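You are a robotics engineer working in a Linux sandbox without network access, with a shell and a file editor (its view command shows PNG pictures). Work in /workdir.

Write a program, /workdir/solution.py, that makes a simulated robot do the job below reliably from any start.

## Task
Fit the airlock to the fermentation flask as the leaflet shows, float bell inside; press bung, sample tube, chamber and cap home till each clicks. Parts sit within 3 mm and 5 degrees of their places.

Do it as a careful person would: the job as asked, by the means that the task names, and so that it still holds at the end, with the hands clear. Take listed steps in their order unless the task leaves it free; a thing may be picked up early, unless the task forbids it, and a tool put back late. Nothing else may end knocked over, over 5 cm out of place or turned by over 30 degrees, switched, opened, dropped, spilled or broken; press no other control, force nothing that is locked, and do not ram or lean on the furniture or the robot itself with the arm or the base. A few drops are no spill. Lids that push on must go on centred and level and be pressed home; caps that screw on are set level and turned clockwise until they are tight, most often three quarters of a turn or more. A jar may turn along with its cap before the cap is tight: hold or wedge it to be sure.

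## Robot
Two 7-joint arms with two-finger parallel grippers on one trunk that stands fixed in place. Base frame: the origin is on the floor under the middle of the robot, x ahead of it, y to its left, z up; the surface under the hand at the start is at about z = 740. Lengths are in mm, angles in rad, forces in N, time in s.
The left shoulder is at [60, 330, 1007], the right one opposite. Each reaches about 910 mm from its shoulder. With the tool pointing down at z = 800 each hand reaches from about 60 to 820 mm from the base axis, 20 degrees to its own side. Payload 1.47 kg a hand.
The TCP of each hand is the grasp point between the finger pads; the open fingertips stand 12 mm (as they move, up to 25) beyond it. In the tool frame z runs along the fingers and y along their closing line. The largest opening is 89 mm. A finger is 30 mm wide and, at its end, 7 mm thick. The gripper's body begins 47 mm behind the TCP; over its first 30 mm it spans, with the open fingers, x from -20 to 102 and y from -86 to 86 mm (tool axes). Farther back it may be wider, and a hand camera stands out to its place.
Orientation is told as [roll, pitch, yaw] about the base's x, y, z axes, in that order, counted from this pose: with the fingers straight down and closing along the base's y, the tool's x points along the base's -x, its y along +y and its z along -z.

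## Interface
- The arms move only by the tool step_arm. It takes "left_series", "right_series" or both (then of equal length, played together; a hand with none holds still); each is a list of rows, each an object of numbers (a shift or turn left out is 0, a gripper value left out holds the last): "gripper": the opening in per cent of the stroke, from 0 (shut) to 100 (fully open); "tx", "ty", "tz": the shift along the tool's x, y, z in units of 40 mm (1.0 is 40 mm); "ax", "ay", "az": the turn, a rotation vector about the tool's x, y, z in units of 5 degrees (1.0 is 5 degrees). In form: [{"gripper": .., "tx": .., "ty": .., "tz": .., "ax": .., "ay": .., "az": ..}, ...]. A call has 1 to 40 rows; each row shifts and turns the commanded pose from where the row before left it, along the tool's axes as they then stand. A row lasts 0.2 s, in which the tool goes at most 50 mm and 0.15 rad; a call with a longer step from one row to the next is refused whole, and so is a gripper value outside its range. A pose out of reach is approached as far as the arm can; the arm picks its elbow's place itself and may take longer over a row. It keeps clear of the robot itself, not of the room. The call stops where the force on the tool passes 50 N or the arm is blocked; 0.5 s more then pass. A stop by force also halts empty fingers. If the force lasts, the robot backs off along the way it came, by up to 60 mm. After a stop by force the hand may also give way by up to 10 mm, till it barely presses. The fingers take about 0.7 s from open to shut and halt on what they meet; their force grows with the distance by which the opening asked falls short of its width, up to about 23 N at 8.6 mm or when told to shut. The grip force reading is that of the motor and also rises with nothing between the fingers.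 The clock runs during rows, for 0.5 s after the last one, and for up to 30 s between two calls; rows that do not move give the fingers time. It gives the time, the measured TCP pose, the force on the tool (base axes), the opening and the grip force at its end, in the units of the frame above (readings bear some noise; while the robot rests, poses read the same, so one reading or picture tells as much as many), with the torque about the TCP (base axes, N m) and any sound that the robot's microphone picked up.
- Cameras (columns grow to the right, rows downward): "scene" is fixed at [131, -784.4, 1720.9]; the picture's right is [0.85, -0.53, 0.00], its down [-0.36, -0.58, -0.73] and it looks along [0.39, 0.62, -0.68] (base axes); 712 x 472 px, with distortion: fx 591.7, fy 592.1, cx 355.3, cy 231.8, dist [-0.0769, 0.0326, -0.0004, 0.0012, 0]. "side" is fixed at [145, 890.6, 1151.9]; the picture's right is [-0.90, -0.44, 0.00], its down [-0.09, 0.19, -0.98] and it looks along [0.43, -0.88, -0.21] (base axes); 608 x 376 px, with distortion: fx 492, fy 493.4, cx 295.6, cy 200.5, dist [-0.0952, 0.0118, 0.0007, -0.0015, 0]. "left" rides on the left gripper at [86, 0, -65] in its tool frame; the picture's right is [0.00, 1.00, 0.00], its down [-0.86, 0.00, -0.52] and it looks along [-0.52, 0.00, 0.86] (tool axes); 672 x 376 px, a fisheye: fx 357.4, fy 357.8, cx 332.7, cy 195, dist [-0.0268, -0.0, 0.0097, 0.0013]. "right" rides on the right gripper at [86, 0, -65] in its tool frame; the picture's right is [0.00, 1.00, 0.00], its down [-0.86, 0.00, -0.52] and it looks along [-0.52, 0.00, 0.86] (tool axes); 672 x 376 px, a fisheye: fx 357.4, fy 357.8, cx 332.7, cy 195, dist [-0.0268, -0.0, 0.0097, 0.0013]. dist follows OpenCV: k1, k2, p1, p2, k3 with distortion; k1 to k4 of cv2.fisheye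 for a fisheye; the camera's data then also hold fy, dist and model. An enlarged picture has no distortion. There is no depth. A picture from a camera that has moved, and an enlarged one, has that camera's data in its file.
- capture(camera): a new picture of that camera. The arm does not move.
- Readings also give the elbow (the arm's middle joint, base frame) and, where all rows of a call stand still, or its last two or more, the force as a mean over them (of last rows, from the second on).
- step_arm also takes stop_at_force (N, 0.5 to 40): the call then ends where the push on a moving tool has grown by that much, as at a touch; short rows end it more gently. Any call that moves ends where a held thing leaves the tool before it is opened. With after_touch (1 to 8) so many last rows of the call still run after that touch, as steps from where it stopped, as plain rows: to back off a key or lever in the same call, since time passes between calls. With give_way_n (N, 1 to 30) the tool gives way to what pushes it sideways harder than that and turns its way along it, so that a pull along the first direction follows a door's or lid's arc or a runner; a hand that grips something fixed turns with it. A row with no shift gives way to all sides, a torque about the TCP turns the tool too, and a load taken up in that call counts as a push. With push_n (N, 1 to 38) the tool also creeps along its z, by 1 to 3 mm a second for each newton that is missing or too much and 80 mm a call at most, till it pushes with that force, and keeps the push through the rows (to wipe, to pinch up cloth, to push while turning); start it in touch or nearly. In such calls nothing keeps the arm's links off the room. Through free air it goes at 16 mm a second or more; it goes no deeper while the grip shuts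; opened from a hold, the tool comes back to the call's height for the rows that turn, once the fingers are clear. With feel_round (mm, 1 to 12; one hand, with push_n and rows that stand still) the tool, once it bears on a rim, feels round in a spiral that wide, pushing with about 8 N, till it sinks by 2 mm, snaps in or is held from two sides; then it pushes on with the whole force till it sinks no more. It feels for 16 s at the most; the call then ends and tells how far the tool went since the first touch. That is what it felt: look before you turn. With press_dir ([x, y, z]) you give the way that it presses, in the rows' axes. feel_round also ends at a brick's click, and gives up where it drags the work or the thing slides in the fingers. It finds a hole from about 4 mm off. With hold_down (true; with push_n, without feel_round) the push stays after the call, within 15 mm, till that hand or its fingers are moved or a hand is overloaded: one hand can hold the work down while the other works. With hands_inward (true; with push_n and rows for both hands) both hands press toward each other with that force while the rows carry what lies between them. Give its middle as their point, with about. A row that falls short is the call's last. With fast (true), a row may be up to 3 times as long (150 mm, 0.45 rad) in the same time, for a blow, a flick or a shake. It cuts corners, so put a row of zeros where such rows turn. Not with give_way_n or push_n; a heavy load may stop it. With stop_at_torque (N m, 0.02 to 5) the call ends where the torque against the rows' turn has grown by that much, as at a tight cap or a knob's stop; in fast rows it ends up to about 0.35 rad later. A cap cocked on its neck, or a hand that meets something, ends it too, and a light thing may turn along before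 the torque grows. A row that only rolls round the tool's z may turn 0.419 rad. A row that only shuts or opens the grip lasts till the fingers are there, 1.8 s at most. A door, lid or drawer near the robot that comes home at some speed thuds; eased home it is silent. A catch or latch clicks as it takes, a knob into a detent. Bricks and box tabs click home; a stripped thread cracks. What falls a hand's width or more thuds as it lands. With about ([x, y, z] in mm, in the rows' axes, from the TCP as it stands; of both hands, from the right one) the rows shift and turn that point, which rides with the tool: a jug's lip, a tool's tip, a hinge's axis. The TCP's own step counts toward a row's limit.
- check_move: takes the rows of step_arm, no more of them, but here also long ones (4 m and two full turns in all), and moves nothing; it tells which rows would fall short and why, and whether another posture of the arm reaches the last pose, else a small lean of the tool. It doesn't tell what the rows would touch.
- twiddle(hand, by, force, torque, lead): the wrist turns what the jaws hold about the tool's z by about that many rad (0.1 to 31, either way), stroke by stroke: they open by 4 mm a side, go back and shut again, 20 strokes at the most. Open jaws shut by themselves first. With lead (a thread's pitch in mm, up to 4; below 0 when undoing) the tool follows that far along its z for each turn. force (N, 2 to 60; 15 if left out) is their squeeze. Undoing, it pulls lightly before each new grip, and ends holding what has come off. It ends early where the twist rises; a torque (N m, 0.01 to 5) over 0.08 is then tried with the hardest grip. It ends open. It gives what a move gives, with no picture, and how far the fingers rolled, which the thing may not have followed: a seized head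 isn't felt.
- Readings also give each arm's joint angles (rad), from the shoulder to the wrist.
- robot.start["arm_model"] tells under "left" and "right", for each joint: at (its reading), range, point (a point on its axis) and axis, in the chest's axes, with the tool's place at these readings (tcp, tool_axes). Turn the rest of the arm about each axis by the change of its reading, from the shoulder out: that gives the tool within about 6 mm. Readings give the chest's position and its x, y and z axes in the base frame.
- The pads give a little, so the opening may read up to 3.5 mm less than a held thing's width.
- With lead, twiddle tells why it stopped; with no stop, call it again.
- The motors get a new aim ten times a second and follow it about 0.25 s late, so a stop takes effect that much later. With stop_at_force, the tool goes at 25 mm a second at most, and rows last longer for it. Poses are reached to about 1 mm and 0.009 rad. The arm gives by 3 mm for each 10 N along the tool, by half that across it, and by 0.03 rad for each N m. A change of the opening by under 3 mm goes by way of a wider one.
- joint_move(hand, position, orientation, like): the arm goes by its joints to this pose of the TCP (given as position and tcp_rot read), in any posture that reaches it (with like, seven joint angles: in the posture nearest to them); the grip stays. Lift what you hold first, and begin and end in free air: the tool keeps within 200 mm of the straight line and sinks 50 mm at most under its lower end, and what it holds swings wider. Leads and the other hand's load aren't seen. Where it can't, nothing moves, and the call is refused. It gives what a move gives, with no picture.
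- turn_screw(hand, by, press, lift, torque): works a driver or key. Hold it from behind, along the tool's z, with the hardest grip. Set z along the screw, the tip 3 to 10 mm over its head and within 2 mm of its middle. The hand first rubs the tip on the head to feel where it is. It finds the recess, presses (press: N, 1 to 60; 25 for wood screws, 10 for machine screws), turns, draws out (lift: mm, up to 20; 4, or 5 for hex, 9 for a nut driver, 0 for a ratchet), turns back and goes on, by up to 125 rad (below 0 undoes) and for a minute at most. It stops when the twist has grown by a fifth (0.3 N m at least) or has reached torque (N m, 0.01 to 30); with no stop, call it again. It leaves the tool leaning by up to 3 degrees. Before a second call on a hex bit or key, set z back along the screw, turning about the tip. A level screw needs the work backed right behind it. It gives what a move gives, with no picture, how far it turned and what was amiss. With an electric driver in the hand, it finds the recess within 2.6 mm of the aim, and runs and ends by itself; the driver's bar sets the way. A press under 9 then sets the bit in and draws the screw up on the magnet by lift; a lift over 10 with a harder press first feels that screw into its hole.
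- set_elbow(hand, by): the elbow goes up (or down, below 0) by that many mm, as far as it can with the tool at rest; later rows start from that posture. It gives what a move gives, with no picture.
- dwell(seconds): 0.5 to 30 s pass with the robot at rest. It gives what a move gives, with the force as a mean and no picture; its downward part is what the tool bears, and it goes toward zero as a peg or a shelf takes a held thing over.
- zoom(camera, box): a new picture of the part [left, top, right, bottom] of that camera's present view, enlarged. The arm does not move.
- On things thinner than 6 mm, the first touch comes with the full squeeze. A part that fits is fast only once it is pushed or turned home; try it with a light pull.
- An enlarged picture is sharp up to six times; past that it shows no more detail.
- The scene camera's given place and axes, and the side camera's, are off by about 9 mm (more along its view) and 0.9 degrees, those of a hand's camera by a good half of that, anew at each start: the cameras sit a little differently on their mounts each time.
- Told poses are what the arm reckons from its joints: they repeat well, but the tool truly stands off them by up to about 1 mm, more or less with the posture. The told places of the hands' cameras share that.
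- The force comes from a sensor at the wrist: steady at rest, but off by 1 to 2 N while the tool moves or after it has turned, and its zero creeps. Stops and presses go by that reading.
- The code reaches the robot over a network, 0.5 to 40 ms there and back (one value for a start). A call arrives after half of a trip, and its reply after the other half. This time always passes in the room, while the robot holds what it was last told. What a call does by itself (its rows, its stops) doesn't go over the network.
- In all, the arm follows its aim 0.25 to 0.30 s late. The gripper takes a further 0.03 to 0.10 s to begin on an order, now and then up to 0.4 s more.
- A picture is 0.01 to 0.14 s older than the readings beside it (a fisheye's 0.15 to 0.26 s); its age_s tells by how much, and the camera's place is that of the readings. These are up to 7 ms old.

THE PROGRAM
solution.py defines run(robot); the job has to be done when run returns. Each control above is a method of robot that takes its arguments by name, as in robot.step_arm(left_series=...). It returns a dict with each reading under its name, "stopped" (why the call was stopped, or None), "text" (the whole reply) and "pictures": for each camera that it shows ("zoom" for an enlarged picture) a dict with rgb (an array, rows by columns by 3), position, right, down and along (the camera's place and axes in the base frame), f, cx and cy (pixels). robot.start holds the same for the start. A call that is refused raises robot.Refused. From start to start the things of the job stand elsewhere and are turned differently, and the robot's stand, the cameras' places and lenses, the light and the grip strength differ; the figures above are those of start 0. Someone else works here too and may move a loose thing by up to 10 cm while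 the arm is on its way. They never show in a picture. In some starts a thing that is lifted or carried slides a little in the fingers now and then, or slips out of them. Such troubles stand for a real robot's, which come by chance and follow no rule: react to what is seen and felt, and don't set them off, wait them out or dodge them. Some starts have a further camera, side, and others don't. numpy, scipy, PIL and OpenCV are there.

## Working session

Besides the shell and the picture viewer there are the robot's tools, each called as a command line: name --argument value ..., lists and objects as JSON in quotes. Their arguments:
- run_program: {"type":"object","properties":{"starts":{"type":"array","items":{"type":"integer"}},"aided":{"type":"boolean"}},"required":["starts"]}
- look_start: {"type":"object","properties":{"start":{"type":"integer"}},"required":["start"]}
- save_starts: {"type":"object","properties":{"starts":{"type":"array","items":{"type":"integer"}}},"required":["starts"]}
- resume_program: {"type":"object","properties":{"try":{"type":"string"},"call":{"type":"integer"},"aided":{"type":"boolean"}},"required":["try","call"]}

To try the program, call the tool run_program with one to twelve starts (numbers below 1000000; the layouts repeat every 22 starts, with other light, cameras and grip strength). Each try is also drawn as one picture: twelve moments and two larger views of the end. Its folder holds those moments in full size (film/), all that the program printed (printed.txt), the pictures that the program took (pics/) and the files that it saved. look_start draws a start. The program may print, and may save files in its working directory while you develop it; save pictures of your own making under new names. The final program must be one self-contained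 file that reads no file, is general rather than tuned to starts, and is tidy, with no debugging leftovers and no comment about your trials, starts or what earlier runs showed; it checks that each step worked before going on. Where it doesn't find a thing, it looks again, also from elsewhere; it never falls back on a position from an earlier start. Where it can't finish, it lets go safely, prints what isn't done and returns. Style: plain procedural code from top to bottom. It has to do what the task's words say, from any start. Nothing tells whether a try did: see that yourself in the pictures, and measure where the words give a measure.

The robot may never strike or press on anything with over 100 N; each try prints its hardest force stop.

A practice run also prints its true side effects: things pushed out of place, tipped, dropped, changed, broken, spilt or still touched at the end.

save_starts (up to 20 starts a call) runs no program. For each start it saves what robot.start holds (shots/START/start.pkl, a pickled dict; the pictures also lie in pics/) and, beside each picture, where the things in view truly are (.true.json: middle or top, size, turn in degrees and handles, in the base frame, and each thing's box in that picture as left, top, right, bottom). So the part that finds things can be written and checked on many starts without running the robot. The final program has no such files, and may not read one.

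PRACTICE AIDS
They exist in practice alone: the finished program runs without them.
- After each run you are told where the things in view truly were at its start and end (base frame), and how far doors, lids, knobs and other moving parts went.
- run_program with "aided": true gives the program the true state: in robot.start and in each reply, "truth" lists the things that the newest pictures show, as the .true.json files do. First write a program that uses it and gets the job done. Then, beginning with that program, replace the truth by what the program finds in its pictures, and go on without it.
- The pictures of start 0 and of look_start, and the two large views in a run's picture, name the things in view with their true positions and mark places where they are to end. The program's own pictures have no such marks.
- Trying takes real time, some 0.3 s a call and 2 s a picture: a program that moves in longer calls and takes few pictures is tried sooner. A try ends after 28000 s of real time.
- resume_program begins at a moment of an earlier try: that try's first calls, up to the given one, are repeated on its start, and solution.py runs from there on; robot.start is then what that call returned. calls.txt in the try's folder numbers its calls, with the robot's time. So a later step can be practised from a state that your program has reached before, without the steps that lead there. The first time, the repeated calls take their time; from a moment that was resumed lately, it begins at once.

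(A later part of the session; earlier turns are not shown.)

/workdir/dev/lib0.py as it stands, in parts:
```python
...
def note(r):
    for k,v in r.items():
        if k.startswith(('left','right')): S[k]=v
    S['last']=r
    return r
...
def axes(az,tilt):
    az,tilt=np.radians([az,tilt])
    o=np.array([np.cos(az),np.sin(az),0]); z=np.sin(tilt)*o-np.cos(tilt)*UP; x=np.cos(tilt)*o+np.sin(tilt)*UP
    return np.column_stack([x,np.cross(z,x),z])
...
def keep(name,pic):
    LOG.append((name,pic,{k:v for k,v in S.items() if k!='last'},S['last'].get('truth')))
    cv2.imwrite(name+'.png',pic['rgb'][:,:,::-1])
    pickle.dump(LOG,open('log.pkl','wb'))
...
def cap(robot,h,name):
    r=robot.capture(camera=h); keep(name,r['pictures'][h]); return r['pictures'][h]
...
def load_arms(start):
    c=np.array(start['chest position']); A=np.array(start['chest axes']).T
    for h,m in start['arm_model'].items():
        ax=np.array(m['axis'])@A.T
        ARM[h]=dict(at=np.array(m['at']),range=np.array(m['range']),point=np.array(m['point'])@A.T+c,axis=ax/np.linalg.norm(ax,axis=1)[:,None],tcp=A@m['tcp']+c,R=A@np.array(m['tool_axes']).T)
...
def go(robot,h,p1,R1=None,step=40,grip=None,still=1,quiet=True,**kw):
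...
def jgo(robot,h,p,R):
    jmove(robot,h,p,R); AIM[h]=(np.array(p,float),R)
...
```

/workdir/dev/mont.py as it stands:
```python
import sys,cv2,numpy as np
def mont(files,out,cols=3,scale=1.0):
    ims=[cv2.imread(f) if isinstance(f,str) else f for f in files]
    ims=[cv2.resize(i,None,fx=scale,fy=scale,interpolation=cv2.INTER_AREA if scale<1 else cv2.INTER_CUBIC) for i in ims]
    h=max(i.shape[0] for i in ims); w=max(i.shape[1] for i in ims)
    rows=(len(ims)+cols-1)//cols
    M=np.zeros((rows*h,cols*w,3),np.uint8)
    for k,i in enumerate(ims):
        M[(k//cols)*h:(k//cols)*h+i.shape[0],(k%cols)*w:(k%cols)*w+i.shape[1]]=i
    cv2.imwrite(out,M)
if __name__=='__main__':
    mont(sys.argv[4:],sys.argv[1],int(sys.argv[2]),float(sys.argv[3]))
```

resume_program --try "008_start14" --call 63 --aided true

```text
start 14: the program ran to its end; ended at 200 s after 119 calls; force stops 1, the hardest at 50 N; side effects: none; picture: runs/009_start14/film.png
truly, at the start (base frame, mm): fermentation flask middle [537.0, 370.0, 822.0], turned 75.0 degrees; float bell middle [653.0, 281.0, 757.0], turned 62.0 degrees; silicone bung middle [521.0, 228.0, 756.0], turned -109.0 degrees; sample tube middle [636.0, 111.0, 825.0], turned -83.0 degrees; airlock chamber middle [644.0, 42.0, 909.0], turned -83.0 degrees; airlock cap middle [623.0, 210.0, 746.0], turned 34.0 degrees; tube stand middle [640.0, 76.0, 807.0], turned -83.0 degrees; gas sachet middle [575.0, 580.0, 792.0], turned -90.0 degrees
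truly, at the end (base frame, mm): fermentation flask middle [538.0, 370.0, 822.0], turned 75.0 degrees; float bell middle [536.0, 362.0, 978.0], turned 115.0 degrees; silicone bung middle [538.0, 370.0, 905.0], turned -112.0 degrees; sample tube middle [542.0, 382.0, 871.0], turned -25.0 degrees; airlock chamber middle [534.0, 361.0, 955.0], turned -57.0 degrees; airlock cap middle [593.0, 202.0, 746.0], turned 13.0 degrees; gas sachet middle [575.0, 580.0, 792.0], turned -90.0 degrees; sachet stand middle [575.0, 580.0, 755.0], turned -90.0 degrees; tube stand middle [640.0, 77.0, 807.0], turned -83.0 degrees
.9 140.0
  fine 1 [0.09  0.173 0.228]
  STOP stopped in row 2 (left hand): the force on the tool changed by as much as was asked; the commanded pose now lies on the row's line, as far along as the tool got
  go [ 527.853  360.502 1023.759] at [ 528.1  360.4 1035.8] F [-0.5, -0.2, 0.7] None 20.5
   TRUE float bell [533.0, 360.0, 1013.0] 70.0 1 [995.0, 1031.0]
grip 40 35.5 0.0 149.5
None
   TRUE float bell [533.0, 360.0, 978.0] 73.0 0 [960.0, 995.0]
  STOP stopped in row 1 (left hand): the force on the tool passed its limit at 50 N (the readings are from after the stop); the commanded pose is now the measured one
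  fine 4 [-1.421 -1.421 -4.083]
grip 0 21.5 16.6 166.7
  fine 2 [-0.146  0.054 -0.386]
   TRUE airlock cap [593.0, 202.0, 746.0] 13.0 0 [740.0, 753.0]
  STOP stopped in row 3 (left hand): the force on the tool changed by as much as was asked; the commanded pose now lies on the row's line, as far along as the tool got
   press [533.66  360.875 995.501] [1.3 0.  1.5] None 0.0
   press [533.86  360.975 995.401] [ 1.3 -0.3  2.6] None 0.0
   press [534.55  360.975 995.023] [1.7 0.1 4.3] None 0.0
   press [534.44  360.675 994.946] [1.6 0.3 5.8] None 0.0
   press [534.801 361.075 994.861] [ 1.7 -0.1  6.8] None 0.0
   press [535.389 361.091 994.584] [2.  0.6 8.9] None 0.0
   press [535.349 361.092 994.5  ] [2.3 0.3 9.9] None 0.0
   press [536.109 361.392 994.316] [ 1.6  0.3 11. ] None 0.0
   press [536.329 361.293 994.248] [ 0.5  0.1 13.6] None 0.0
   press [536.458 361.293 994.156] [-0.2  0.2 15. ] None 0.0
   press [536.618 361.324 994.073] [-1.2  0.5 16.2] None 0.0
   press [536.838 361.294 994.005] [-2.4 -0.3 18.7] None 0.0
   press [536.53  361.178 993.93 ] [-1.  -0.3 19.8] None 0.0
   press [536.659 361.078 993.838] [-2.2 -0.5 22.4] None 0.0
   press [537.288 361.217 993.847] [-3.7  0.1 24.1] None 0.0
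   press [537.337 361.087 993.789] [-3.8 -0.4 26.3] None 0.0
   press [537.598 361.179 993.806] [-4.1 -0.4 27.5] None 0.0
   press [537.826 360.896 993.714] [-4.   0.6 28.5] None 0.0
   press [538.545 361.097 993.749] [-4.4  0.4 30.7] None 0.0
   TRUE airlock cap [593.0, 202.0, 746.0] 13.0 0 [740.0, 753.0]
grip 70 70.5 1.9 198.8
   TRUE float bell [536.0, 362.0, 978.0] 115.0 0 [960.0, 995.0]
   TRUE silicone bung [538.0, 370.0, 905.0] -112.0 0 [889.0, 921.0]
   TRUE sample tube [542.0, 382.0, 871.0] -25.0 0 [799.0, 943.0]
   TRUE airlock chamber [534.0, 361.0, 955.0] -57.0 0 [903.0, 1007.0]
   TRUE airlock cap [593.0, 202.0, 746.0] 13.0 0 [740.0, 753.0]
```

```bash
cd /workdir/runs/009*; sed 's/ q \[[^]]*\]//' printed.txt | cut -c1-150 | head -42; python3 ../../dev/mont.py ../../dev/m.png 3 1 tube_look.png tube_z.png tube_z2.png ch_look.png ch_z.png ch_in.png bell_z.png bell_in.png done.png
```

```text
jmove left [ 500.  250. 1080.] err [ 0.2 -0.7 -0.2] [ 0.107 -0.226 -0.166] None like [ 0.211 -0.373 -0.     2.201 -0.087  0.973  0.248] t 68.1
  fine 0 [-0.107 -0.165 -1.825]
grip 0 12.5 21.5 74.1
  fine 4 [-0.818  0.03   0.75 ]
   TRUE sample tube [542.0, 381.0, 1008.0] -25.0 1 [936.0, 1080.0]
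  STOP stopped in row 13 (left hand): the force on the tool changed by as much as was asked; the commanded pose now lies on the row's line, as far alo
   press [541.654 381.179 823.07 ] [-0.3 -2.2  2.1] None 12.5
   press [541.754 381.379 821.67 ] [-1.2 -2.3  3.1] None 12.5
   press [541.654 380.979 820.37 ] [-1.  -2.2  3.6] None 12.5
   press [542.154 381.079 818.67 ] [-1.1 -2.   3.6] None 12.5
   press [541.654 381.179 817.97 ] [-1.1 -1.9  3.4] None 12.5
   press [541.554 381.079 815.87 ] [-0.5 -2.   2.8] None 12.5
   press [541.754 381.279 814.37 ] [-1.2 -2.   3.6] None 12.5
   press [541.854 381.079 813.27 ] [-1.1 -2.1  3.3] None 12.5
   press [542.054 381.179 811.37 ] [-1.  -1.9  3.1] None 12.5
   press [541.854 381.179 809.87 ] [-1.4 -2.   4. ] None 12.5
   press [542.254 380.979 808.67 ] [-1.  -2.   3.4] None 12.5
   press [541.854 380.979 807.17 ] [-1.1 -1.9  3.8] None 12.5
   press [541.854 380.979 805.17 ] [-0.9 -1.9  3.2] None 12.5
   press [541.654 381.279 804.37 ] [-1.2 -1.6  3.1] None 12.5
   press [542.154 381.079 802.27 ] [-0.9 -1.9  3.6] None 12.5
   press [541.754 381.279 801.47 ] [-0.8 -1.7  3.3] None 12.5
   press [542.756 381.222 800.178] [-1.5 -1.9  5.2] None 12.5
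  go [538.181 382.208 948.2  ] at [537.9 382.  950.3] F [-1.6, 0.3, 2.7] snap 12.5
   press [542.558 381.607 799.686] [-1.3 -2.1  5.3] snap 12.5
   TRUE sample tube [543.0, 382.0, 871.0] -25.0 0 [799.0, 944.0]
grip 35 31.2 0.1 108.5
   TRUE sample tube [542.0, 382.0, 871.0] -25.0 0 [799.0, 943.0]
  fine 4 [ 0.604 -0.057 -0.624]
grip 0 34.8 22.0 120.8
  fine 0 [-0.02  -0.289  0.209]
   TRUE airlock chamber [534.0, 361.0, 1003.0] -58.0 1 [951.0, 1055.0]
  STOP stopped in row 6 (left hand): the force on the tool changed by as much as was asked; the commanded pose now lies on the row's line, as far alon
  go [528.848 360.404 992.707] at [ 529.4  360.3 1000. ] F [0.4, 0.8, -0.8] snap 34.8
   press [533.967 360.617 903.3  ] [ 0.5  0.8 -0.5] snap 34.8
   TRUE airlock chamber [534.0, 360.0, 955.0] -58.0 0 [903.0, 1008.0]
grip 70 62.0 0.0 130.8
   TRUE airlock chamber [534.0, 361.0, 955.0] -57.0 0 [903.0, 1007.0]
  fine 2 [-0.226  0.01   0.275]
grip 0 20.5 21.9 140.0
  fine 1 [0.09  0.173 0.228]
  STOP stopped in row 2 (left hand): the force on the tool changed by as much as was asked; the commanded pose now lies on the row's line, as far alon
```

View /workdir/dev/m.png

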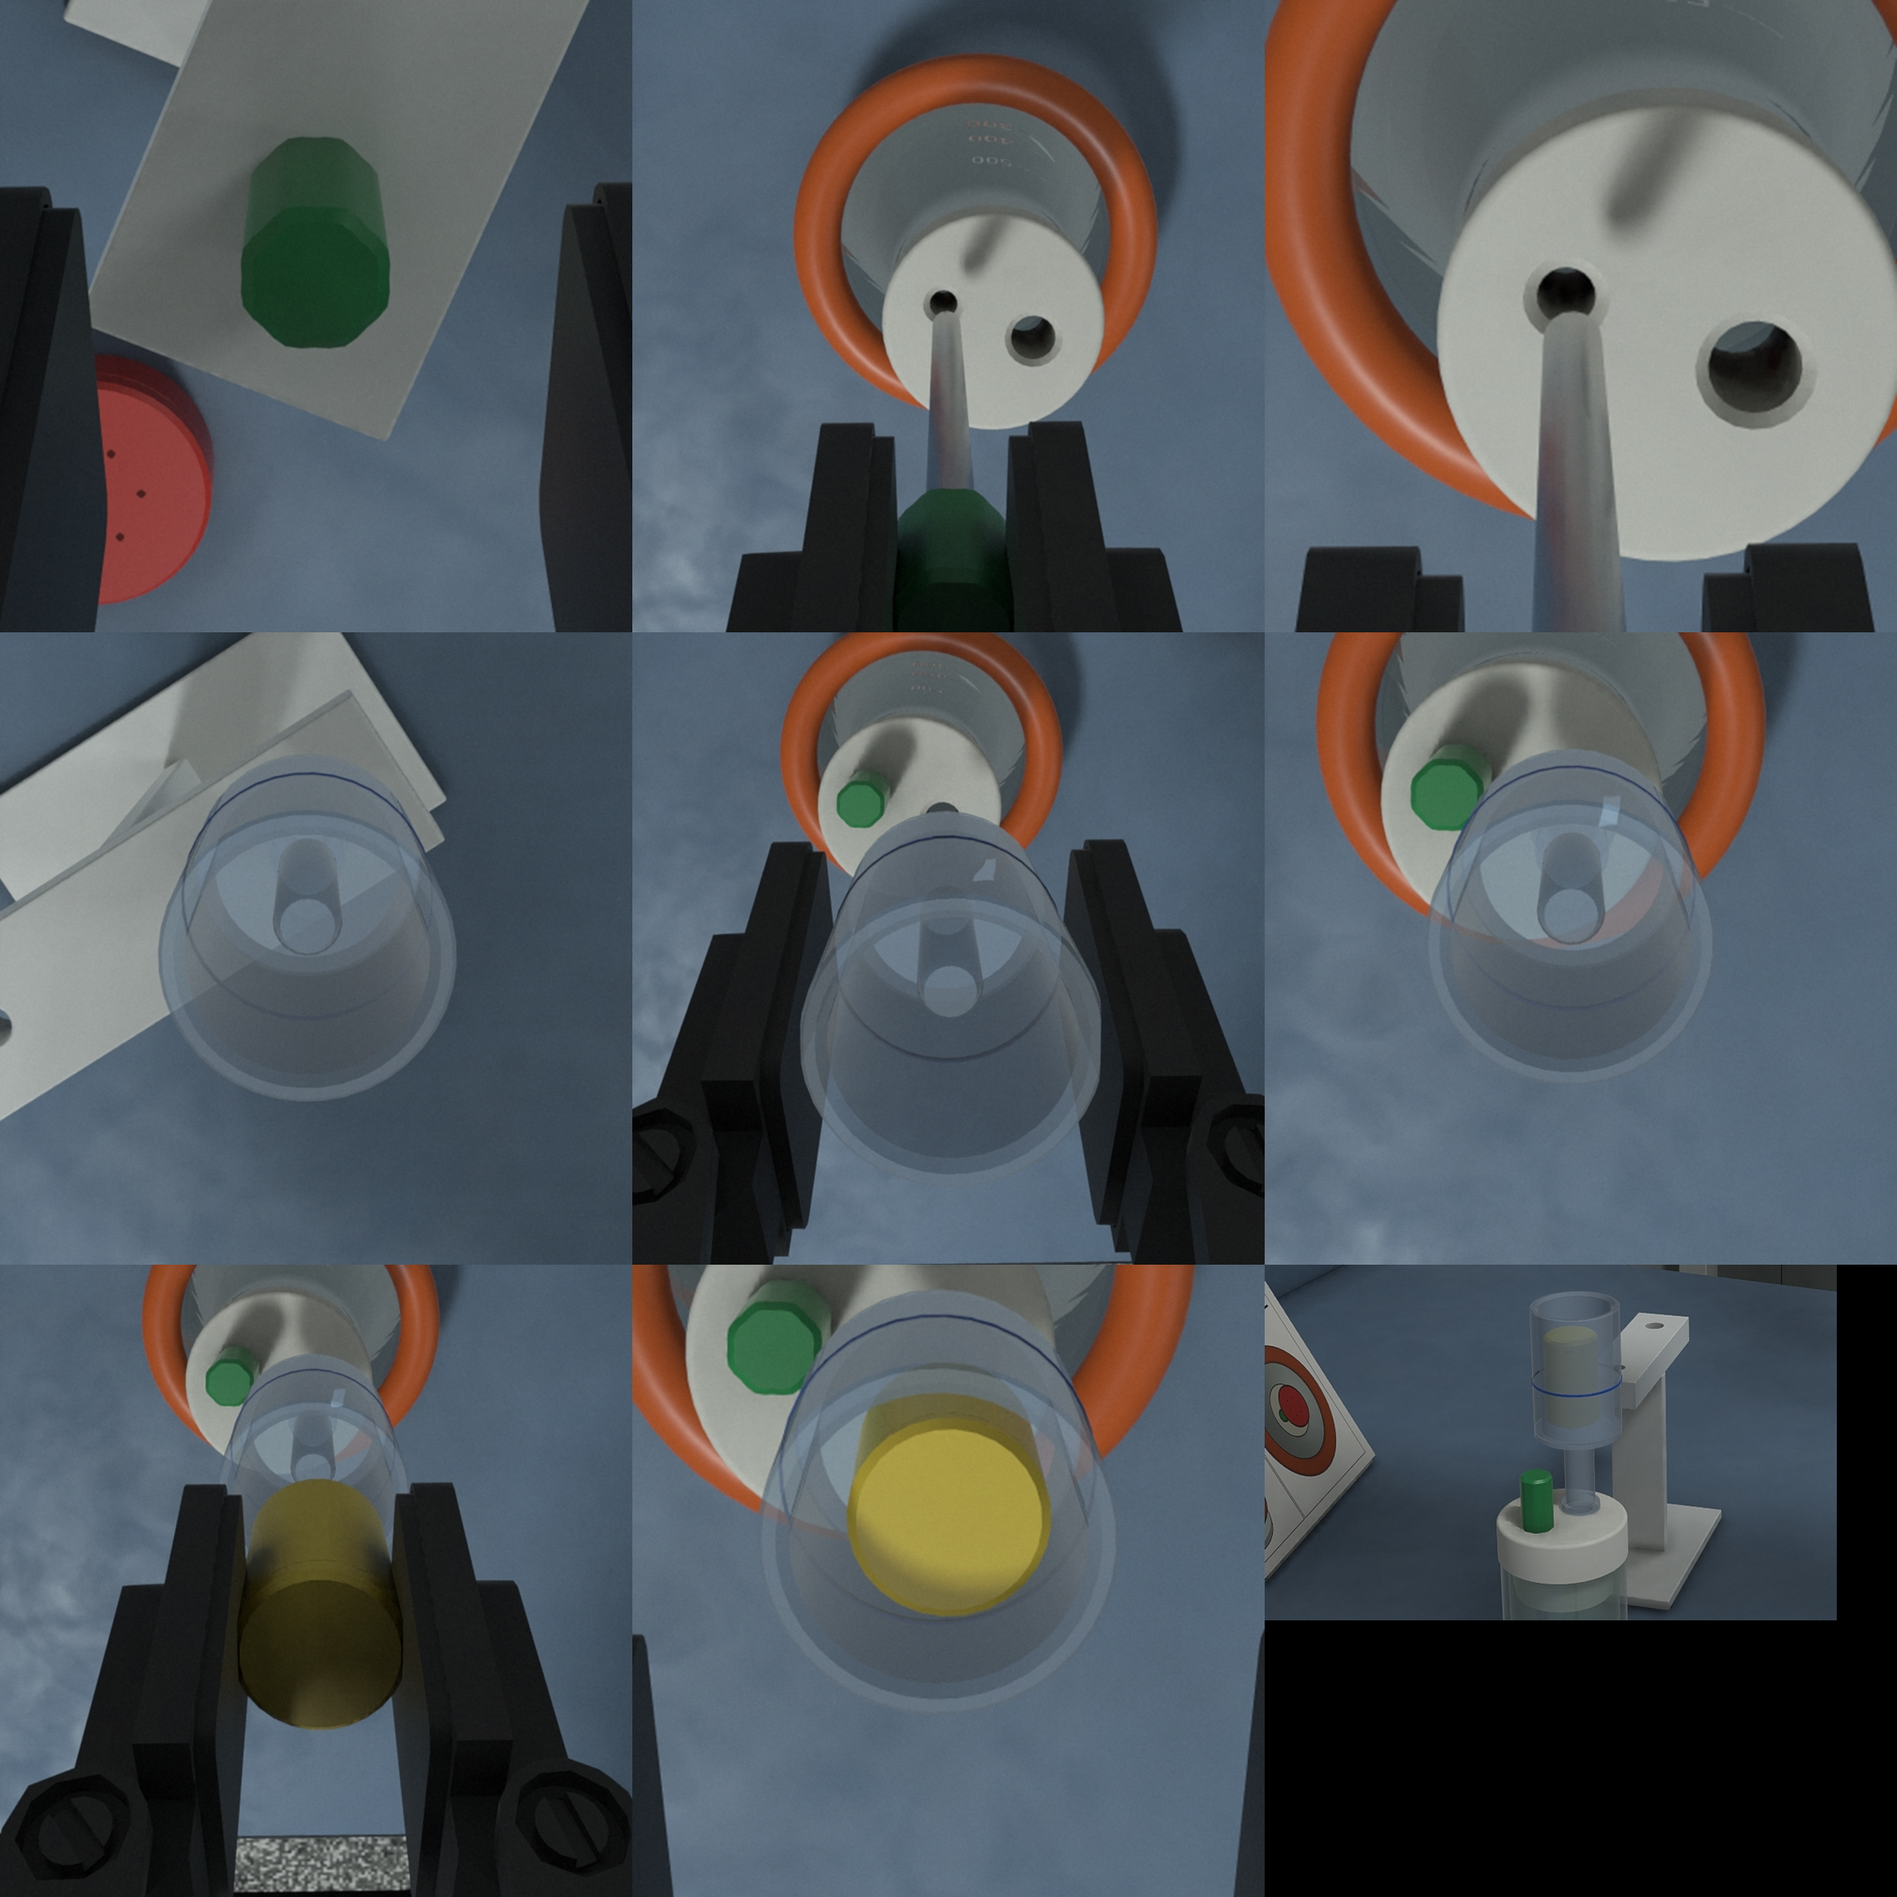

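```bash
cd /workdir; cat > dev/e1.py <<'E'
def run(robot):
    note(robot.start); load_arms(robot.start)
    CAM=np.array([86,0,-65.])
    for h,s in (('left',1),('right',-1)):
        R=axes(0,31)
        jgo(robot,h,np.array([480,s*400,1200])-R@CAM,R)
    for h,s in (('left',1),('right',-1)):
        R=axes(0,31)
        for i,c in enumerate([(520,s*200,1200),(700,s*200,1200)]):
            go(robot,h,np.array(c)-R@CAM,R,still=2); cap(robot,h,f'{h}_s{i}')
        for i,b in enumerate([[80,226,230,376],[435,226,585,376]]):
            keep(f'{h}_f{i}',robot.zoom(camera=h,box=b)['pictures']['zoom'])
        for i,(c,az,t) in enumerate([((700,s*150,1150),-s*70,10),((600,s*200,1130),-s*20,50),((650,s*200,1150),s*70,15),((500,s*250,1150),s*130,0)]):
            R=axes(az,t); go(robot,h,np.array(c)-R@CAM,R,still=2); cap(robot,h,f'{h}_x{i}')
        R=axes(0,31); go(robot,h,np.array([480,s*400,1200])-R@CAM,R)
E
cat dev/lib0.py dev/e1.py > solution.py
```

```text
(no output)
```

run_program --starts '[0,1,2,3,4,7,8,9,10,13]' --aided true

```text
start 0: the program ran to its end; ended at 48 s after 32 calls; force stops 0; side effects: none; picture: runs/010_start0/film.png
truly, at the start (base frame, mm): fermentation flask middle [541.0, -215.0, 822.0], turned 152.0 degrees; float bell middle [642.0, 46.0, 757.0], turned 11.0 degrees; silicone bung middle [671.0, 136.0, 756.0], turned 34.0 degrees; sample tube middle [709.0, -167.0, 825.0], turned -100.0 degrees; airlock chamber middle [696.0, -236.0, 909.0], turned -100.0 degrees; airlock cap middle [689.0, -84.0, 746.0], turned -94.0 degrees; clamp nut middle [590.0, 615.0, 748.0], turned 0.0 degrees; gas sachet middle [625.0, 380.0, 792.0], turned -90.0 degrees; culture dish middle [615.0, 510.0, 747.0], turned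 -75.0 degrees; sachet stand middle [625.0, 380.0, 755.0], turned -90.0 degrees; tube stand middle [703.0, -201.0, 807.0], turned -100.0 degrees; anaerobic jar middle [710.0, 650.0, 809.0], turned -90.0 degrees
truly, at the end (base frame, mm): fermentation flask middle [541.0, -215.0, 822.0], turned 152.0 degrees; float bell middle [642.0, 46.0, 757.0], turned 11.0 degrees; silicone bung middle [671.0, 136.0, 756.0], turned 34.0 degrees; sample tube middle [709.0, -167.0, 825.0], turned -100.0 degrees; airlock chamber middle [696.0, -236.0, 909.0], turned -100.0 degrees; airlock cap middle [689.0, -84.0, 746.0], turned -94.0 degrees; gas sachet middle [625.0, 380.0, 792.0], turned -90.0 degrees; sachet stand middle [625.0, 380.0, 755.0], turned -90.0 degrees; culture dish middle [615.0, 510.0, 747.0], turned -75.0 degrees; clamp nut middle [590.0, 615.0, 748.0], turned 0.0 degrees; tube stand middle [703.0, -201.0, 807.0], turned -100.0 degrees
jmove left [ 439.761  400.    1099.991] err [-0.661  0.1   -0.091] [-0.098  0.003  0.032] None like [-0.226 -0.724 -0.01   2.481  0.15   0.861 -0.303] q [-0.213, -0.724, -0.021, 2.482, 0.14, 0.862, -0.293] t 4.0
jmove right [ 439.761 -400.    1099.991] err [ 0.139 -0.3   -0.091] [ 0.196 -0.112 -0.088] None like [-0.227 -0.723 -0.01   2.481  0.151  0.861 -0.304] q [-0.211, -0.724, -0.023, 2.482, 0.141, 0.859, -0.295] t 7.1

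start 1: the program ran to its end; ended at 49 s after 32 calls; force stops 0; side effects: none; picture: runs/010_start1/film.png
truly, at the start (base frame, mm): fermentation flask middle [712.0, 152.0, 822.0], turned 119.0 degrees; float bell middle [777.0, 324.0, 757.0], turned 44.0 degrees; silicone bung middle [528.0, 127.0, 756.0], turned 102.0 degrees; sample tube middle [603.0, -24.0, 825.0], turned -83.0 degrees; airlock chamber middle [611.0, -93.0, 909.0], turned -83.0 degrees; airlock cap middle [814.0, -198.0, 746.0], turned -171.0 degrees
truly, at the end (base frame, mm): fermentation flask middle [712.0, 152.0, 822.0], turned 119.0 degrees; float bell middle [777.0, 324.0, 757.0], turned 44.0 degrees; silicone bung middle [528.0, 127.0, 756.0], turned 102.0 degrees; sample tube middle [603.0, -24.0, 825.0], turned -83.0 degrees; airlock chamber middle [611.0, -93.0, 909.0], turned -83.0 degrees; airlock cap middle [814.0, -198.0, 746.0], turned -171.0 degrees; gas sachet middle [625.0, 530.0, 792.0], turned -90.0 degrees; sachet stand middle [625.0, 530.0, 755.0], turned -90.0 degrees
jmove left [ 439.761  400.    1099.991] err [-0.061 -0.2    0.109] [-0.098  0.117  0.032] None like [-0.226 -0.723 -0.01   2.48   0.15   0.862 -0.303] q [-0.211, -0.723, -0.021, 2.478, 0.138, 0.862, -0.291] t 3.1
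jmove right [ 439.761 -400.    1099.991] err [ 0.039  0.3   -0.191] [ 0.098 -0.112  0.025] None like [-0.226 -0.723 -0.01   2.48   0.15   0.862 -0.303] q [-0.216, -0.724, -0.017, 2.482, 0.143, 0.86, -0.298] t 7.0

start 2: the program ran to its end; ended at 48 s after 32 calls; force stops 0; side effects: none; picture: runs/010_start2/film.png
truly, at the start (base frame, mm): fermentation flask middle [417.0, -159.0, 822.0], turned 13.0 degrees; float bell middle [637.0, 217.0, 757.0], turned 180.0 degrees; silicone bung middle [700.0, -38.0, 756.0], turned 82.0 degrees; sample tube middle [582.0, -200.0, 825.0], turned -52.0 degrees; airlock chamber middle [625.0, -255.0, 909.0], turned -52.0 degrees; airlock cap middle [730.0, -128.0, 746.0], turned 139.0 degrees; tube stand middle [603.0, -227.0, 807.0], turned -52.0 degrees
truly, at the end (base frame, mm): fermentation flask middle [417.0, -159.0, 822.0], turned 13.0 degrees; float bell middle [637.0, 217.0, 757.0], turned 180.0 degrees; silicone bung middle [700.0, -38.0, 756.0], turned 82.0 degrees; sample tube middle [582.0, -200.0, 825.0], turned -52.0 degrees; airlock chamber middle [625.0, -255.0, 909.0], turned -52.0 degrees; airlock cap middle [730.0, -128.0, 746.0], turned 139.0 degrees; gas sachet middle [575.0, 380.0, 792.0], turned -90.0 degrees; tube stand middle [603.0, -227.0, 807.0], turned -52.0 degrees; sachet stand middle [575.0, 380.0, 755.0], turned -90.0 degrees; culture dish middle [565.0, 510.0, 747.0], turned -75.0 degrees; clamp nut middle [540.0, 615.0, 748.0], turned 0.0 degrees
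jmove left [ 439.761  400.    1099.991] err [-0.261 -0.2   -0.491] [-0.246  0.117  0.288] None like [-0.226 -0.723 -0.01   2.48   0.15   0.862 -0.303] q [-0.218, -0.723, -0.017, 2.482, 0.145, 0.862, -0.293] t 3.1
jmove right [ 439.761 -400.    1099.991] err [ 0.139  0.    -0.391] [ 0.    -0.112  0.023] None like [-0.226 -0.723 -0.01   2.48   0.15   0.862 -0.303] q [-0.215, -0.726, -0.019, 2.484, 0.141, 0.857, -0.297] t 6.3

start 3: the program ran to its end; ended at 50 s after 32 calls; force stops 0; side effects: none; picture: runs/010_start3/film.png
truly, at the start (base frame, mm): fermentation flask middle [633.0, 258.0, 822.0], turned -100.0 degrees; float bell middle [793.0, 273.0, 757.0], turned 158.0 degrees; silicone bung middle [464.0, 312.0, 756.0], turned 131.0 degrees; sample tube middle [626.0, -52.0, 825.0], turned -85.0 degrees; airlock chamber middle [631.0, -122.0, 909.0], turned -85.0 degrees; airlock cap middle [792.0, 127.0, 746.0], turned -62.0 degrees; gas sachet middle [625.0, 580.0, 792.0], turned -90.0 degrees; sachet stand middle [625.0, 580.0, 755.0], turned -90.0 degrees; tube stand middle [629.0, -87.0, 807.0], turned -85.0 degrees; culture dish middle [615.0, 710.0, 747.0], turned -75.0 degrees
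truly, at the end (base frame, mm): fermentation flask middle [633.0, 258.0, 822.0], turned -100.0 degrees; float bell middle [793.0, 273.0, 757.0], turned 158.0 degrees; silicone bung middle [464.0, 312.0, 756.0], turned 131.0 degrees; sample tube middle [626.0, -52.0, 825.0], turned -85.0 degrees; airlock chamber middle [631.0, -122.0, 909.0], turned -85.0 degrees; airlock cap middle [792.0, 127.0, 746.0], turned -62.0 degrees; gas sachet middle [625.0, 580.0, 792.0], turned -90.0 degrees; sachet stand middle [625.0, 580.0, 755.0], turned -90.0 degrees
jmove left [ 439.761  400.    1099.991] err [-0.261  0.2   -0.091] [-0.098  0.003  0.147] None like [-0.226 -0.723 -0.01   2.48   0.15   0.862 -0.302] q [-0.22, -0.724, -0.016, 2.482, 0.145, 0.862, -0.297] t 4.0
jmove right [ 439.761 -400.    1099.991] err [-0.061 -0.5   -0.091] [0.344 0.002 0.001] None like [-0.226 -0.724 -0.01   2.48   0.15   0.862 -0.303] q [-0.23, -0.723, -0.01, 2.48, 0.159, 0.862, -0.311] t 7.1

start 4: the program ran to its end; ended at 48 s after 32 calls; force stops 0; side effects: none; picture: runs/010_start4/film.png
truly, at the start (base frame, mm): fermentation flask middle [674.0, 365.0, 822.0], turned -115.0 degrees; float bell middle [476.0, 219.0, 757.0], turned 88.0 degrees; silicone bung middle [623.0, 145.0, 756.0], turned -155.0 degrees; sample tube middle [619.0, -48.0, 825.0], turned -84.0 degrees; airlock chamber middle [627.0, -117.0, 909.0], turned -84.0 degrees; airlock cap middle [737.0, -35.0, 746.0], turned 1.0 degrees; tube stand middle [623.0, -82.0, 807.0], turned -84.0 degrees
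truly, at the end (base frame, mm): fermentation flask middle [674.0, 365.0, 822.0], turned -115.0 degrees; float bell middle [476.0, 219.0, 757.0], turned 88.0 degrees; silicone bung middle [623.0, 145.0, 756.0], turned -155.0 degrees; sample tube middle [619.0, -48.0, 825.0], turned -84.0 degrees; airlock chamber middle [627.0, -117.0, 909.0], turned -84.0 degrees; airlock cap middle [737.0, -35.0, 746.0], turned 1.0 degrees; gas sachet middle [575.0, 580.0, 792.0], turned -90.0 degrees; sachet stand middle [575.0, 580.0, 755.0], turned -90.0 degrees
jmove left [ 439.761  400.    1099.991] err [ 0.139  0.2   -0.291] [0.098 0.003 0.265] None like [-0.226 -0.723 -0.01   2.48   0.15   0.862 -0.303] q [-0.216, -0.724, -0.016, 2.482, 0.14, 0.859, -0.291] t 3.0
jmove right [ 439.761 -400.    1099.991] err [ 0.039  0.    -0.191] [0.246 0.117 0.056] None like [-0.226 -0.724 -0.01   2.481  0.15   0.861 -0.303] q [-0.22, -0.723, -0.017, 2.478, 0.148, 0.864, -0.3] t 6.3

start 7: the program ran to its end; ended at 48 s after 32 calls; force stops 0; side effects: none; picture: runs/010_start7/film.png
truly, at the start (base frame, mm): fermentation flask middle [722.0, -76.0, 822.0], turned 93.0 degrees; float bell middle [696.0, 33.0, 757.0], turned -133.0 degrees; silicone bung middle [722.0, 220.0, 756.0], turned -171.0 degrees; sample tube middle [666.0, -187.0, 825.0], turned -86.0 degrees; airlock chamber middle [671.0, -257.0, 909.0], turned -86.0 degrees; airlock cap middle [480.0, 46.0, 746.0], turned 179.0 degrees; gas sachet middle [575.0, 380.0, 792.0], turned -90.0 degrees
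truly, at the end (base frame, mm): fermentation flask middle [722.0, -76.0, 822.0], turned 93.0 degrees; float bell middle [696.0, 33.0, 757.0], turned -133.0 degrees; silicone bung middle [722.0, 220.0, 756.0], turned -171.0 degrees; sample tube middle [666.0, -187.0, 825.0], turned -86.0 degrees; airlock chamber middle [671.0, -257.0, 909.0], turned -86.0 degrees; airlock cap middle [480.0, 46.0, 746.0], turned 179.0 degrees; gas sachet middle [575.0, 380.0, 792.0], turned -90.0 degrees; sachet stand middle [575.0, 380.0, 755.0], turned -90.0 degrees; culture dish middle [565.0, 510.0, 747.0], turned -75.0 degrees; tube stand middle [668.0, -222.0, 807.0], turned -86.0 degrees; clamp nut middle [540.0, 615.0, 748.0], turned 0.0 degrees
jmove left [ 439.761  400.    1099.991] err [-0.461  0.1   -0.091] [-0.246 -0.054 -0.182] None like [-0.227 -0.723 -0.01   2.479  0.15   0.863 -0.304] q [-0.211, -0.726, -0.024, 2.484, 0.145, 0.86, -0.302] t 3.2
jmove right [ 439.761 -400.    1099.991] err [-0.361  0.2    0.309] [-0.098  0.003  0.032] None like [-0.226 -0.724 -0.01   2.48   0.15   0.862 -0.302] q [-0.209, -0.724, -0.023, 2.48, 0.134, 0.86, -0.291] t 6.3

start 8: the program ran to its end; ended at 48 s after 32 calls; force stops 0; side effects: none; picture: runs/010_start8/film.png
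truly, at the start (base frame, mm): fermentation flask middle [595.0, 117.0, 822.0], turned -86.0 degrees; float bell middle [554.0, 249.0, 757.0], turned -165.0 degrees; silicone bung middle [670.0, 340.0, 756.0], turned 114.0 degrees; sample tube middle [626.0, -125.0, 825.0], turned -106.0 degrees; airlock chamber middle [606.0, -192.0, 909.0], turned -106.0 degrees; airlock cap middle [683.0, -23.0, 746.0], turned -96.0 degrees; tube stand middle [616.0, -158.0, 807.0], turned -106.0 degrees
truly, at the end (base frame, mm): fermentation flask middle [595.0, 117.0, 822.0], turned -86.0 degrees; float bell middle [554.0, 249.0, 757.0], turned -165.0 degrees; silicone bung middle [670.0, 340.0, 756.0], turned 114.0 degrees; sample tube middle [626.0, -125.0, 825.0], turned -106.0 degrees; airlock chamber middle [606.0, -192.0, 909.0], turned -106.0 degrees; airlock cap middle [683.0, -23.0, 746.0], turned -96.0 degrees; gas sachet middle [575.0, 530.0, 792.0], turned -90.0 degrees; sachet stand middle [575.0, 530.0, 755.0], turned -90.0 degrees; tube stand middle [616.0, -158.0, 807.0], turned -106.0 degrees
jmove left [ 439.761  400.    1099.991] err [-0.261 -0.3    0.409] [-0.147 -0.112  0.003] None like [-0.226 -0.723 -0.01   2.479  0.15   0.862 -0.303] q [-0.216, -0.726, -0.017, 2.482, 0.145, 0.86, -0.297] t 3.2
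jmove right [ 439.761 -400.    1099.991] err [-0.261  0.4    0.009] [ 0.147  0.003 -0.117] None like [-0.226 -0.723 -0.01   2.48   0.15   0.862 -0.303] q [-0.222, -0.724, -0.014, 2.48, 0.147, 0.864, -0.297] t 6.4

start 9: the program ran to its end; ended at 49 s after 32 calls; force stops 0; side effects: none; picture: runs/010_start9/film.png
truly, at the start (base frame, mm): fermentation flask middle [705.0, -40.0, 822.0], turned 64.0 degrees; float bell middle [565.0, 257.0, 757.0], turned -127.0 degrees; silicone bung middle [510.0, -7.0, 756.0], turned -142.0 degrees; sample tube middle [683.0, -214.0, 825.0], turned -63.0 degrees; airlock chamber middle [715.0, -276.0, 909.0], turned -63.0 degrees; airlock cap middle [716.0, 115.0, 746.0], turned 13.0 degrees
truly, at the end (base frame, mm): fermentation flask middle [705.0, -40.0, 822.0], turned 64.0 degrees; float bell middle [565.0, 257.0, 757.0], turned -127.0 degrees; silicone bung middle [510.0, -7.0, 756.0], turned -142.0 degrees; sample tube middle [683.0, -214.0, 825.0], turned -63.0 degrees; airlock chamber middle [715.0, -276.0, 909.0], turned -63.0 degrees; airlock cap middle [716.0, 115.0, 746.0], turned 13.0 degrees; gas sachet middle [575.0, 430.0, 792.0], turned -90.0 degrees; sachet stand middle [575.0, 430.0, 755.0], turned -90.0 degrees; culture dish middle [565.0, 560.0, 747.0], turned -75.0 degrees; tube stand middle [699.0, -245.0, 807.0], turned -63.0 degrees
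jmove left [ 439.761  400.    1099.991] err [-0.361 -0.1    0.209] [-0.     0.003  0.091] None like [-0.226 -0.724 -0.01   2.48   0.15   0.862 -0.303] q [-0.211, -0.726, -0.021, 2.482, 0.136, 0.86, -0.29] t 3.3
jmove right [ 439.761 -400.    1099.991] err [ 0.339 -0.1   -0.091] [0.197 0.232 0.084] None like [-0.226 -0.724 -0.01   2.48   0.15   0.862 -0.303] q [-0.208, -0.719, -0.026, 2.477, 0.138, 0.866, -0.295] t 6.4

start 10: the program ran to its end; ended at 49 s after 32 calls; force stops 0; side effects: none; picture: runs/010_start10/film.png
truly, at the start (base frame, mm): fermentation flask middle [523.0, -135.0, 822.0], turned -178.0 degrees; float bell middle [784.0, 12.0, 757.0], turned -154.0 degrees; silicone bung middle [584.0, 54.0, 756.0], turned -40.0 degrees; sample tube middle [657.0, -66.0, 825.0], turned -83.0 degrees; airlock chamber middle [665.0, -135.0, 909.0], turned -83.0 degrees; airlock cap middle [740.0, -255.0, 746.0], turned -100.0 degrees
truly, at the end (base frame, mm): fermentation flask middle [523.0, -135.0, 822.0], turned -178.0 degrees; float bell middle [784.0, 12.0, 757.0], turned -154.0 degrees; silicone bung middle [584.0, 54.0, 756.0], turned -40.0 degrees; sample tube middle [657.0, -66.0, 825.0], turned -83.0 degrees; airlock chamber middle [665.0, -135.0, 909.0], turned -83.0 degrees; airlock cap middle [740.0, -255.0, 746.0], turned -100.0 degrees; gas sachet middle [575.0, 430.0, 792.0], turned -90.0 degrees; sachet stand middle [575.0, 430.0, 755.0], turned -90.0 degrees; culture dish middle [565.0, 560.0, 747.0], turned -75.0 degrees
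jmove left [ 439.761  400.    1099.991] err [ 0.039  0.7   -0.191] [-0.246  0.003  0.058] None like [-0.226 -0.723 -0.01   2.48   0.15   0.862 -0.303] q [-0.234, -0.723, -0.007, 2.48, 0.159, 0.862, -0.309] t 3.3
jmove right [ 439.761 -400.    1099.991] err [ 0.339 -0.3    0.009] [ 0.     0.003 -0.091] None like [-0.226 -0.724 -0.01   2.48   0.15   0.862 -0.302] q [-0.213, -0.723, -0.021, 2.48, 0.138, 0.859, -0.293] t 6.4

start 13: the program ran to its end; ended at 49 s after 32 calls; force stops 0; side effects: none; picture: runs/010_start13/film.png
truly, at the start (base frame, mm): fermentation flask middle [642.0, 86.0, 822.0], turned -117.0 degrees; float bell middle [679.0, 236.0, 757.0], turned -173.0 degrees; silicone bung middle [693.0, 319.0, 756.0], turned -113.0 degrees; sample tube middle [679.0, -219.0, 825.0], turned -77.0 degrees; airlock chamber middle [695.0, -287.0, 909.0], turned -77.0 degrees; airlock cap middle [504.0, 61.0, 746.0], turned 12.0 degrees
truly, at the end (base frame, mm): fermentation flask middle [642.0, 86.0, 822.0], turned -117.0 degrees; float bell middle [679.0, 236.0, 757.0], turned -173.0 degrees; silicone bung middle [693.0, 319.0, 756.0], turned -113.0 degrees; sample tube middle [679.0, -219.0, 825.0], turned -77.0 degrees; airlock chamber middle [695.0, -287.0, 909.0], turned -77.0 degrees; airlock cap middle [504.0, 61.0, 746.0], turned 12.0 degrees; gas sachet middle [575.0, 430.0, 792.0], turned -90.0 degrees; sachet stand middle [575.0, 430.0, 755.0], turned -90.0 degrees; culture dish middle [565.0, 560.0, 747.0], turned -75.0 degrees; tube stand middle [687.0, -253.0, 807.0], turned -77.0 degrees; clamp nut middle [540.0, 665.0, 748.0], turned 0.0 degrees
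jmove left [ 439.761  400.    1099.991] err [ 0.239 -0.2    0.209] [ 0.098 -0.112  0.15 ] None like [-0.227 -0.725 -0.01   2.481  0.15   0.862 -0.304] q [-0.215, -0.724, -0.016, 2.482, 0.138, 0.859, -0.291] t 3.2
jmove right [ 439.761 -400.    1099.991] err [-0.261  0.1   -0.491] [ 0.    -0.226  0.023] None like [-0.226 -0.724 -0.01   2.481  0.15   0.863 -0.303] q [-0.216, -0.728, -0.017, 2.485, 0.143, 0.857, -0.298] t 7.1
```

```bash
cd /workdir; ls runs; grep -c STOP runs/01*/printed.txt
```

```text
003_start3
004_start4
005_start4
006_start4
007_start14
008_start14
009_start14
010_start0
010_start1
010_start10
010_start13
010_start2
010_start3
010_start4
010_start7
010_start8
010_start9
runs/010_start0/printed.txt:0
runs/010_start1/printed.txt:0
runs/010_start10/printed.txt:0
runs/010_start13/printed.txt:0
runs/010_start2/printed.txt:0
runs/010_start3/printed.txt:0
runs/010_start4/printed.txt:0
runs/010_start7/printed.txt:0
runs/010_start8/printed.txt:0
runs/010_start9/printed.txt:0
```

```bash
cd /workdir; python3 dev/mont.py dev/m.png 4 0.72 runs/010_start{0,7,9}/{left,right}_s{0,1}.png; python3 dev/mont.py dev/m2.png 2 1.3 runs/010_start7/right_f{0,1}.png;  python3 -c "
import pickle
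L=pickle.load(open('runs/010_start7/log.pkl','rb'))
for n,p,s,t in L[:4]: print(n,{k:v for k,v in p.items() if k!='rgb'},s['left_position'],s['left_tcp_rot'],s['left_opening'])
"
```

```text
left_s0 {'position': array([ 520.3,  200.5, 1200.1]), 'right': array([-2.e-04, -1.e+00,  2.e-04]), 'down': array([-1.e+00,  2.e-04, -1.e-03]), 'along': array([ 1.e-03, -2.e-04, -1.e+00]), 'f': 357.4, 'cx': 332.7, 'cy': 195.0, 'fy': 357.8, 'dist': array([-0.0268, -0.    ,  0.0097,  0.0013]), 'model': 'fisheye', 'age_s': 0.228} [479.7, 199.9, 1100.3] [0.002, 0.544, 3.141] 88.9
left_s1 {'position': array([ 701.1,  201. , 1200.4]), 'right': array([ 3.0e-04, -1.0e+00, -1.7e-03]), 'down': array([-1.0e+00, -3.0e-04,  3.5e-03]), 'along': array([-0.0035,  0.0017, -1.    ]), 'f': 357.4, 'cx': 332.7, 'cy': 195.0, 'fy': 357.8, 'dist': array([-0.0268, -0.    ,  0.0097,  0.0013]), 'model': 'fisheye', 'age_s': 0.224} [659.9, 200.4, 1101.0] [-0.002, 0.539, 3.14] 88.9
left_f0 {'position': array([ 701.1,  201. , 1200.3]), 'right': array([ 3.0e-04, -1.0e+00, -1.7e-03]), 'down': array([-1.0e+00, -3.0e-04,  3.5e-03]), 'along': array([-0.0035,  0.0017, -1.    ]), 'f': 969.1, 'cx': 959.8, 'cy': -50.8, 'age_s': 0.231} [659.9, 200.4, 1101.0] [-0.002, 0.539, 3.14] 88.9
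left_f1 {'position': array([ 701. ,  201. , 1200.3]), 'right': array([ 3.0e-04, -1.0e+00, -1.6e-03]), 'down': array([-1.0e+00, -3.0e-04,  3.3e-03]), 'along': array([-0.0033,  0.0016, -1.    ]), 'f': 971.0, 'cx': -287.4, 'cy': -51.3, 'age_s': 0.224} [659.9, 200.4, 1101.0] [-0.002, 0.539, 3.14] 88.9
```

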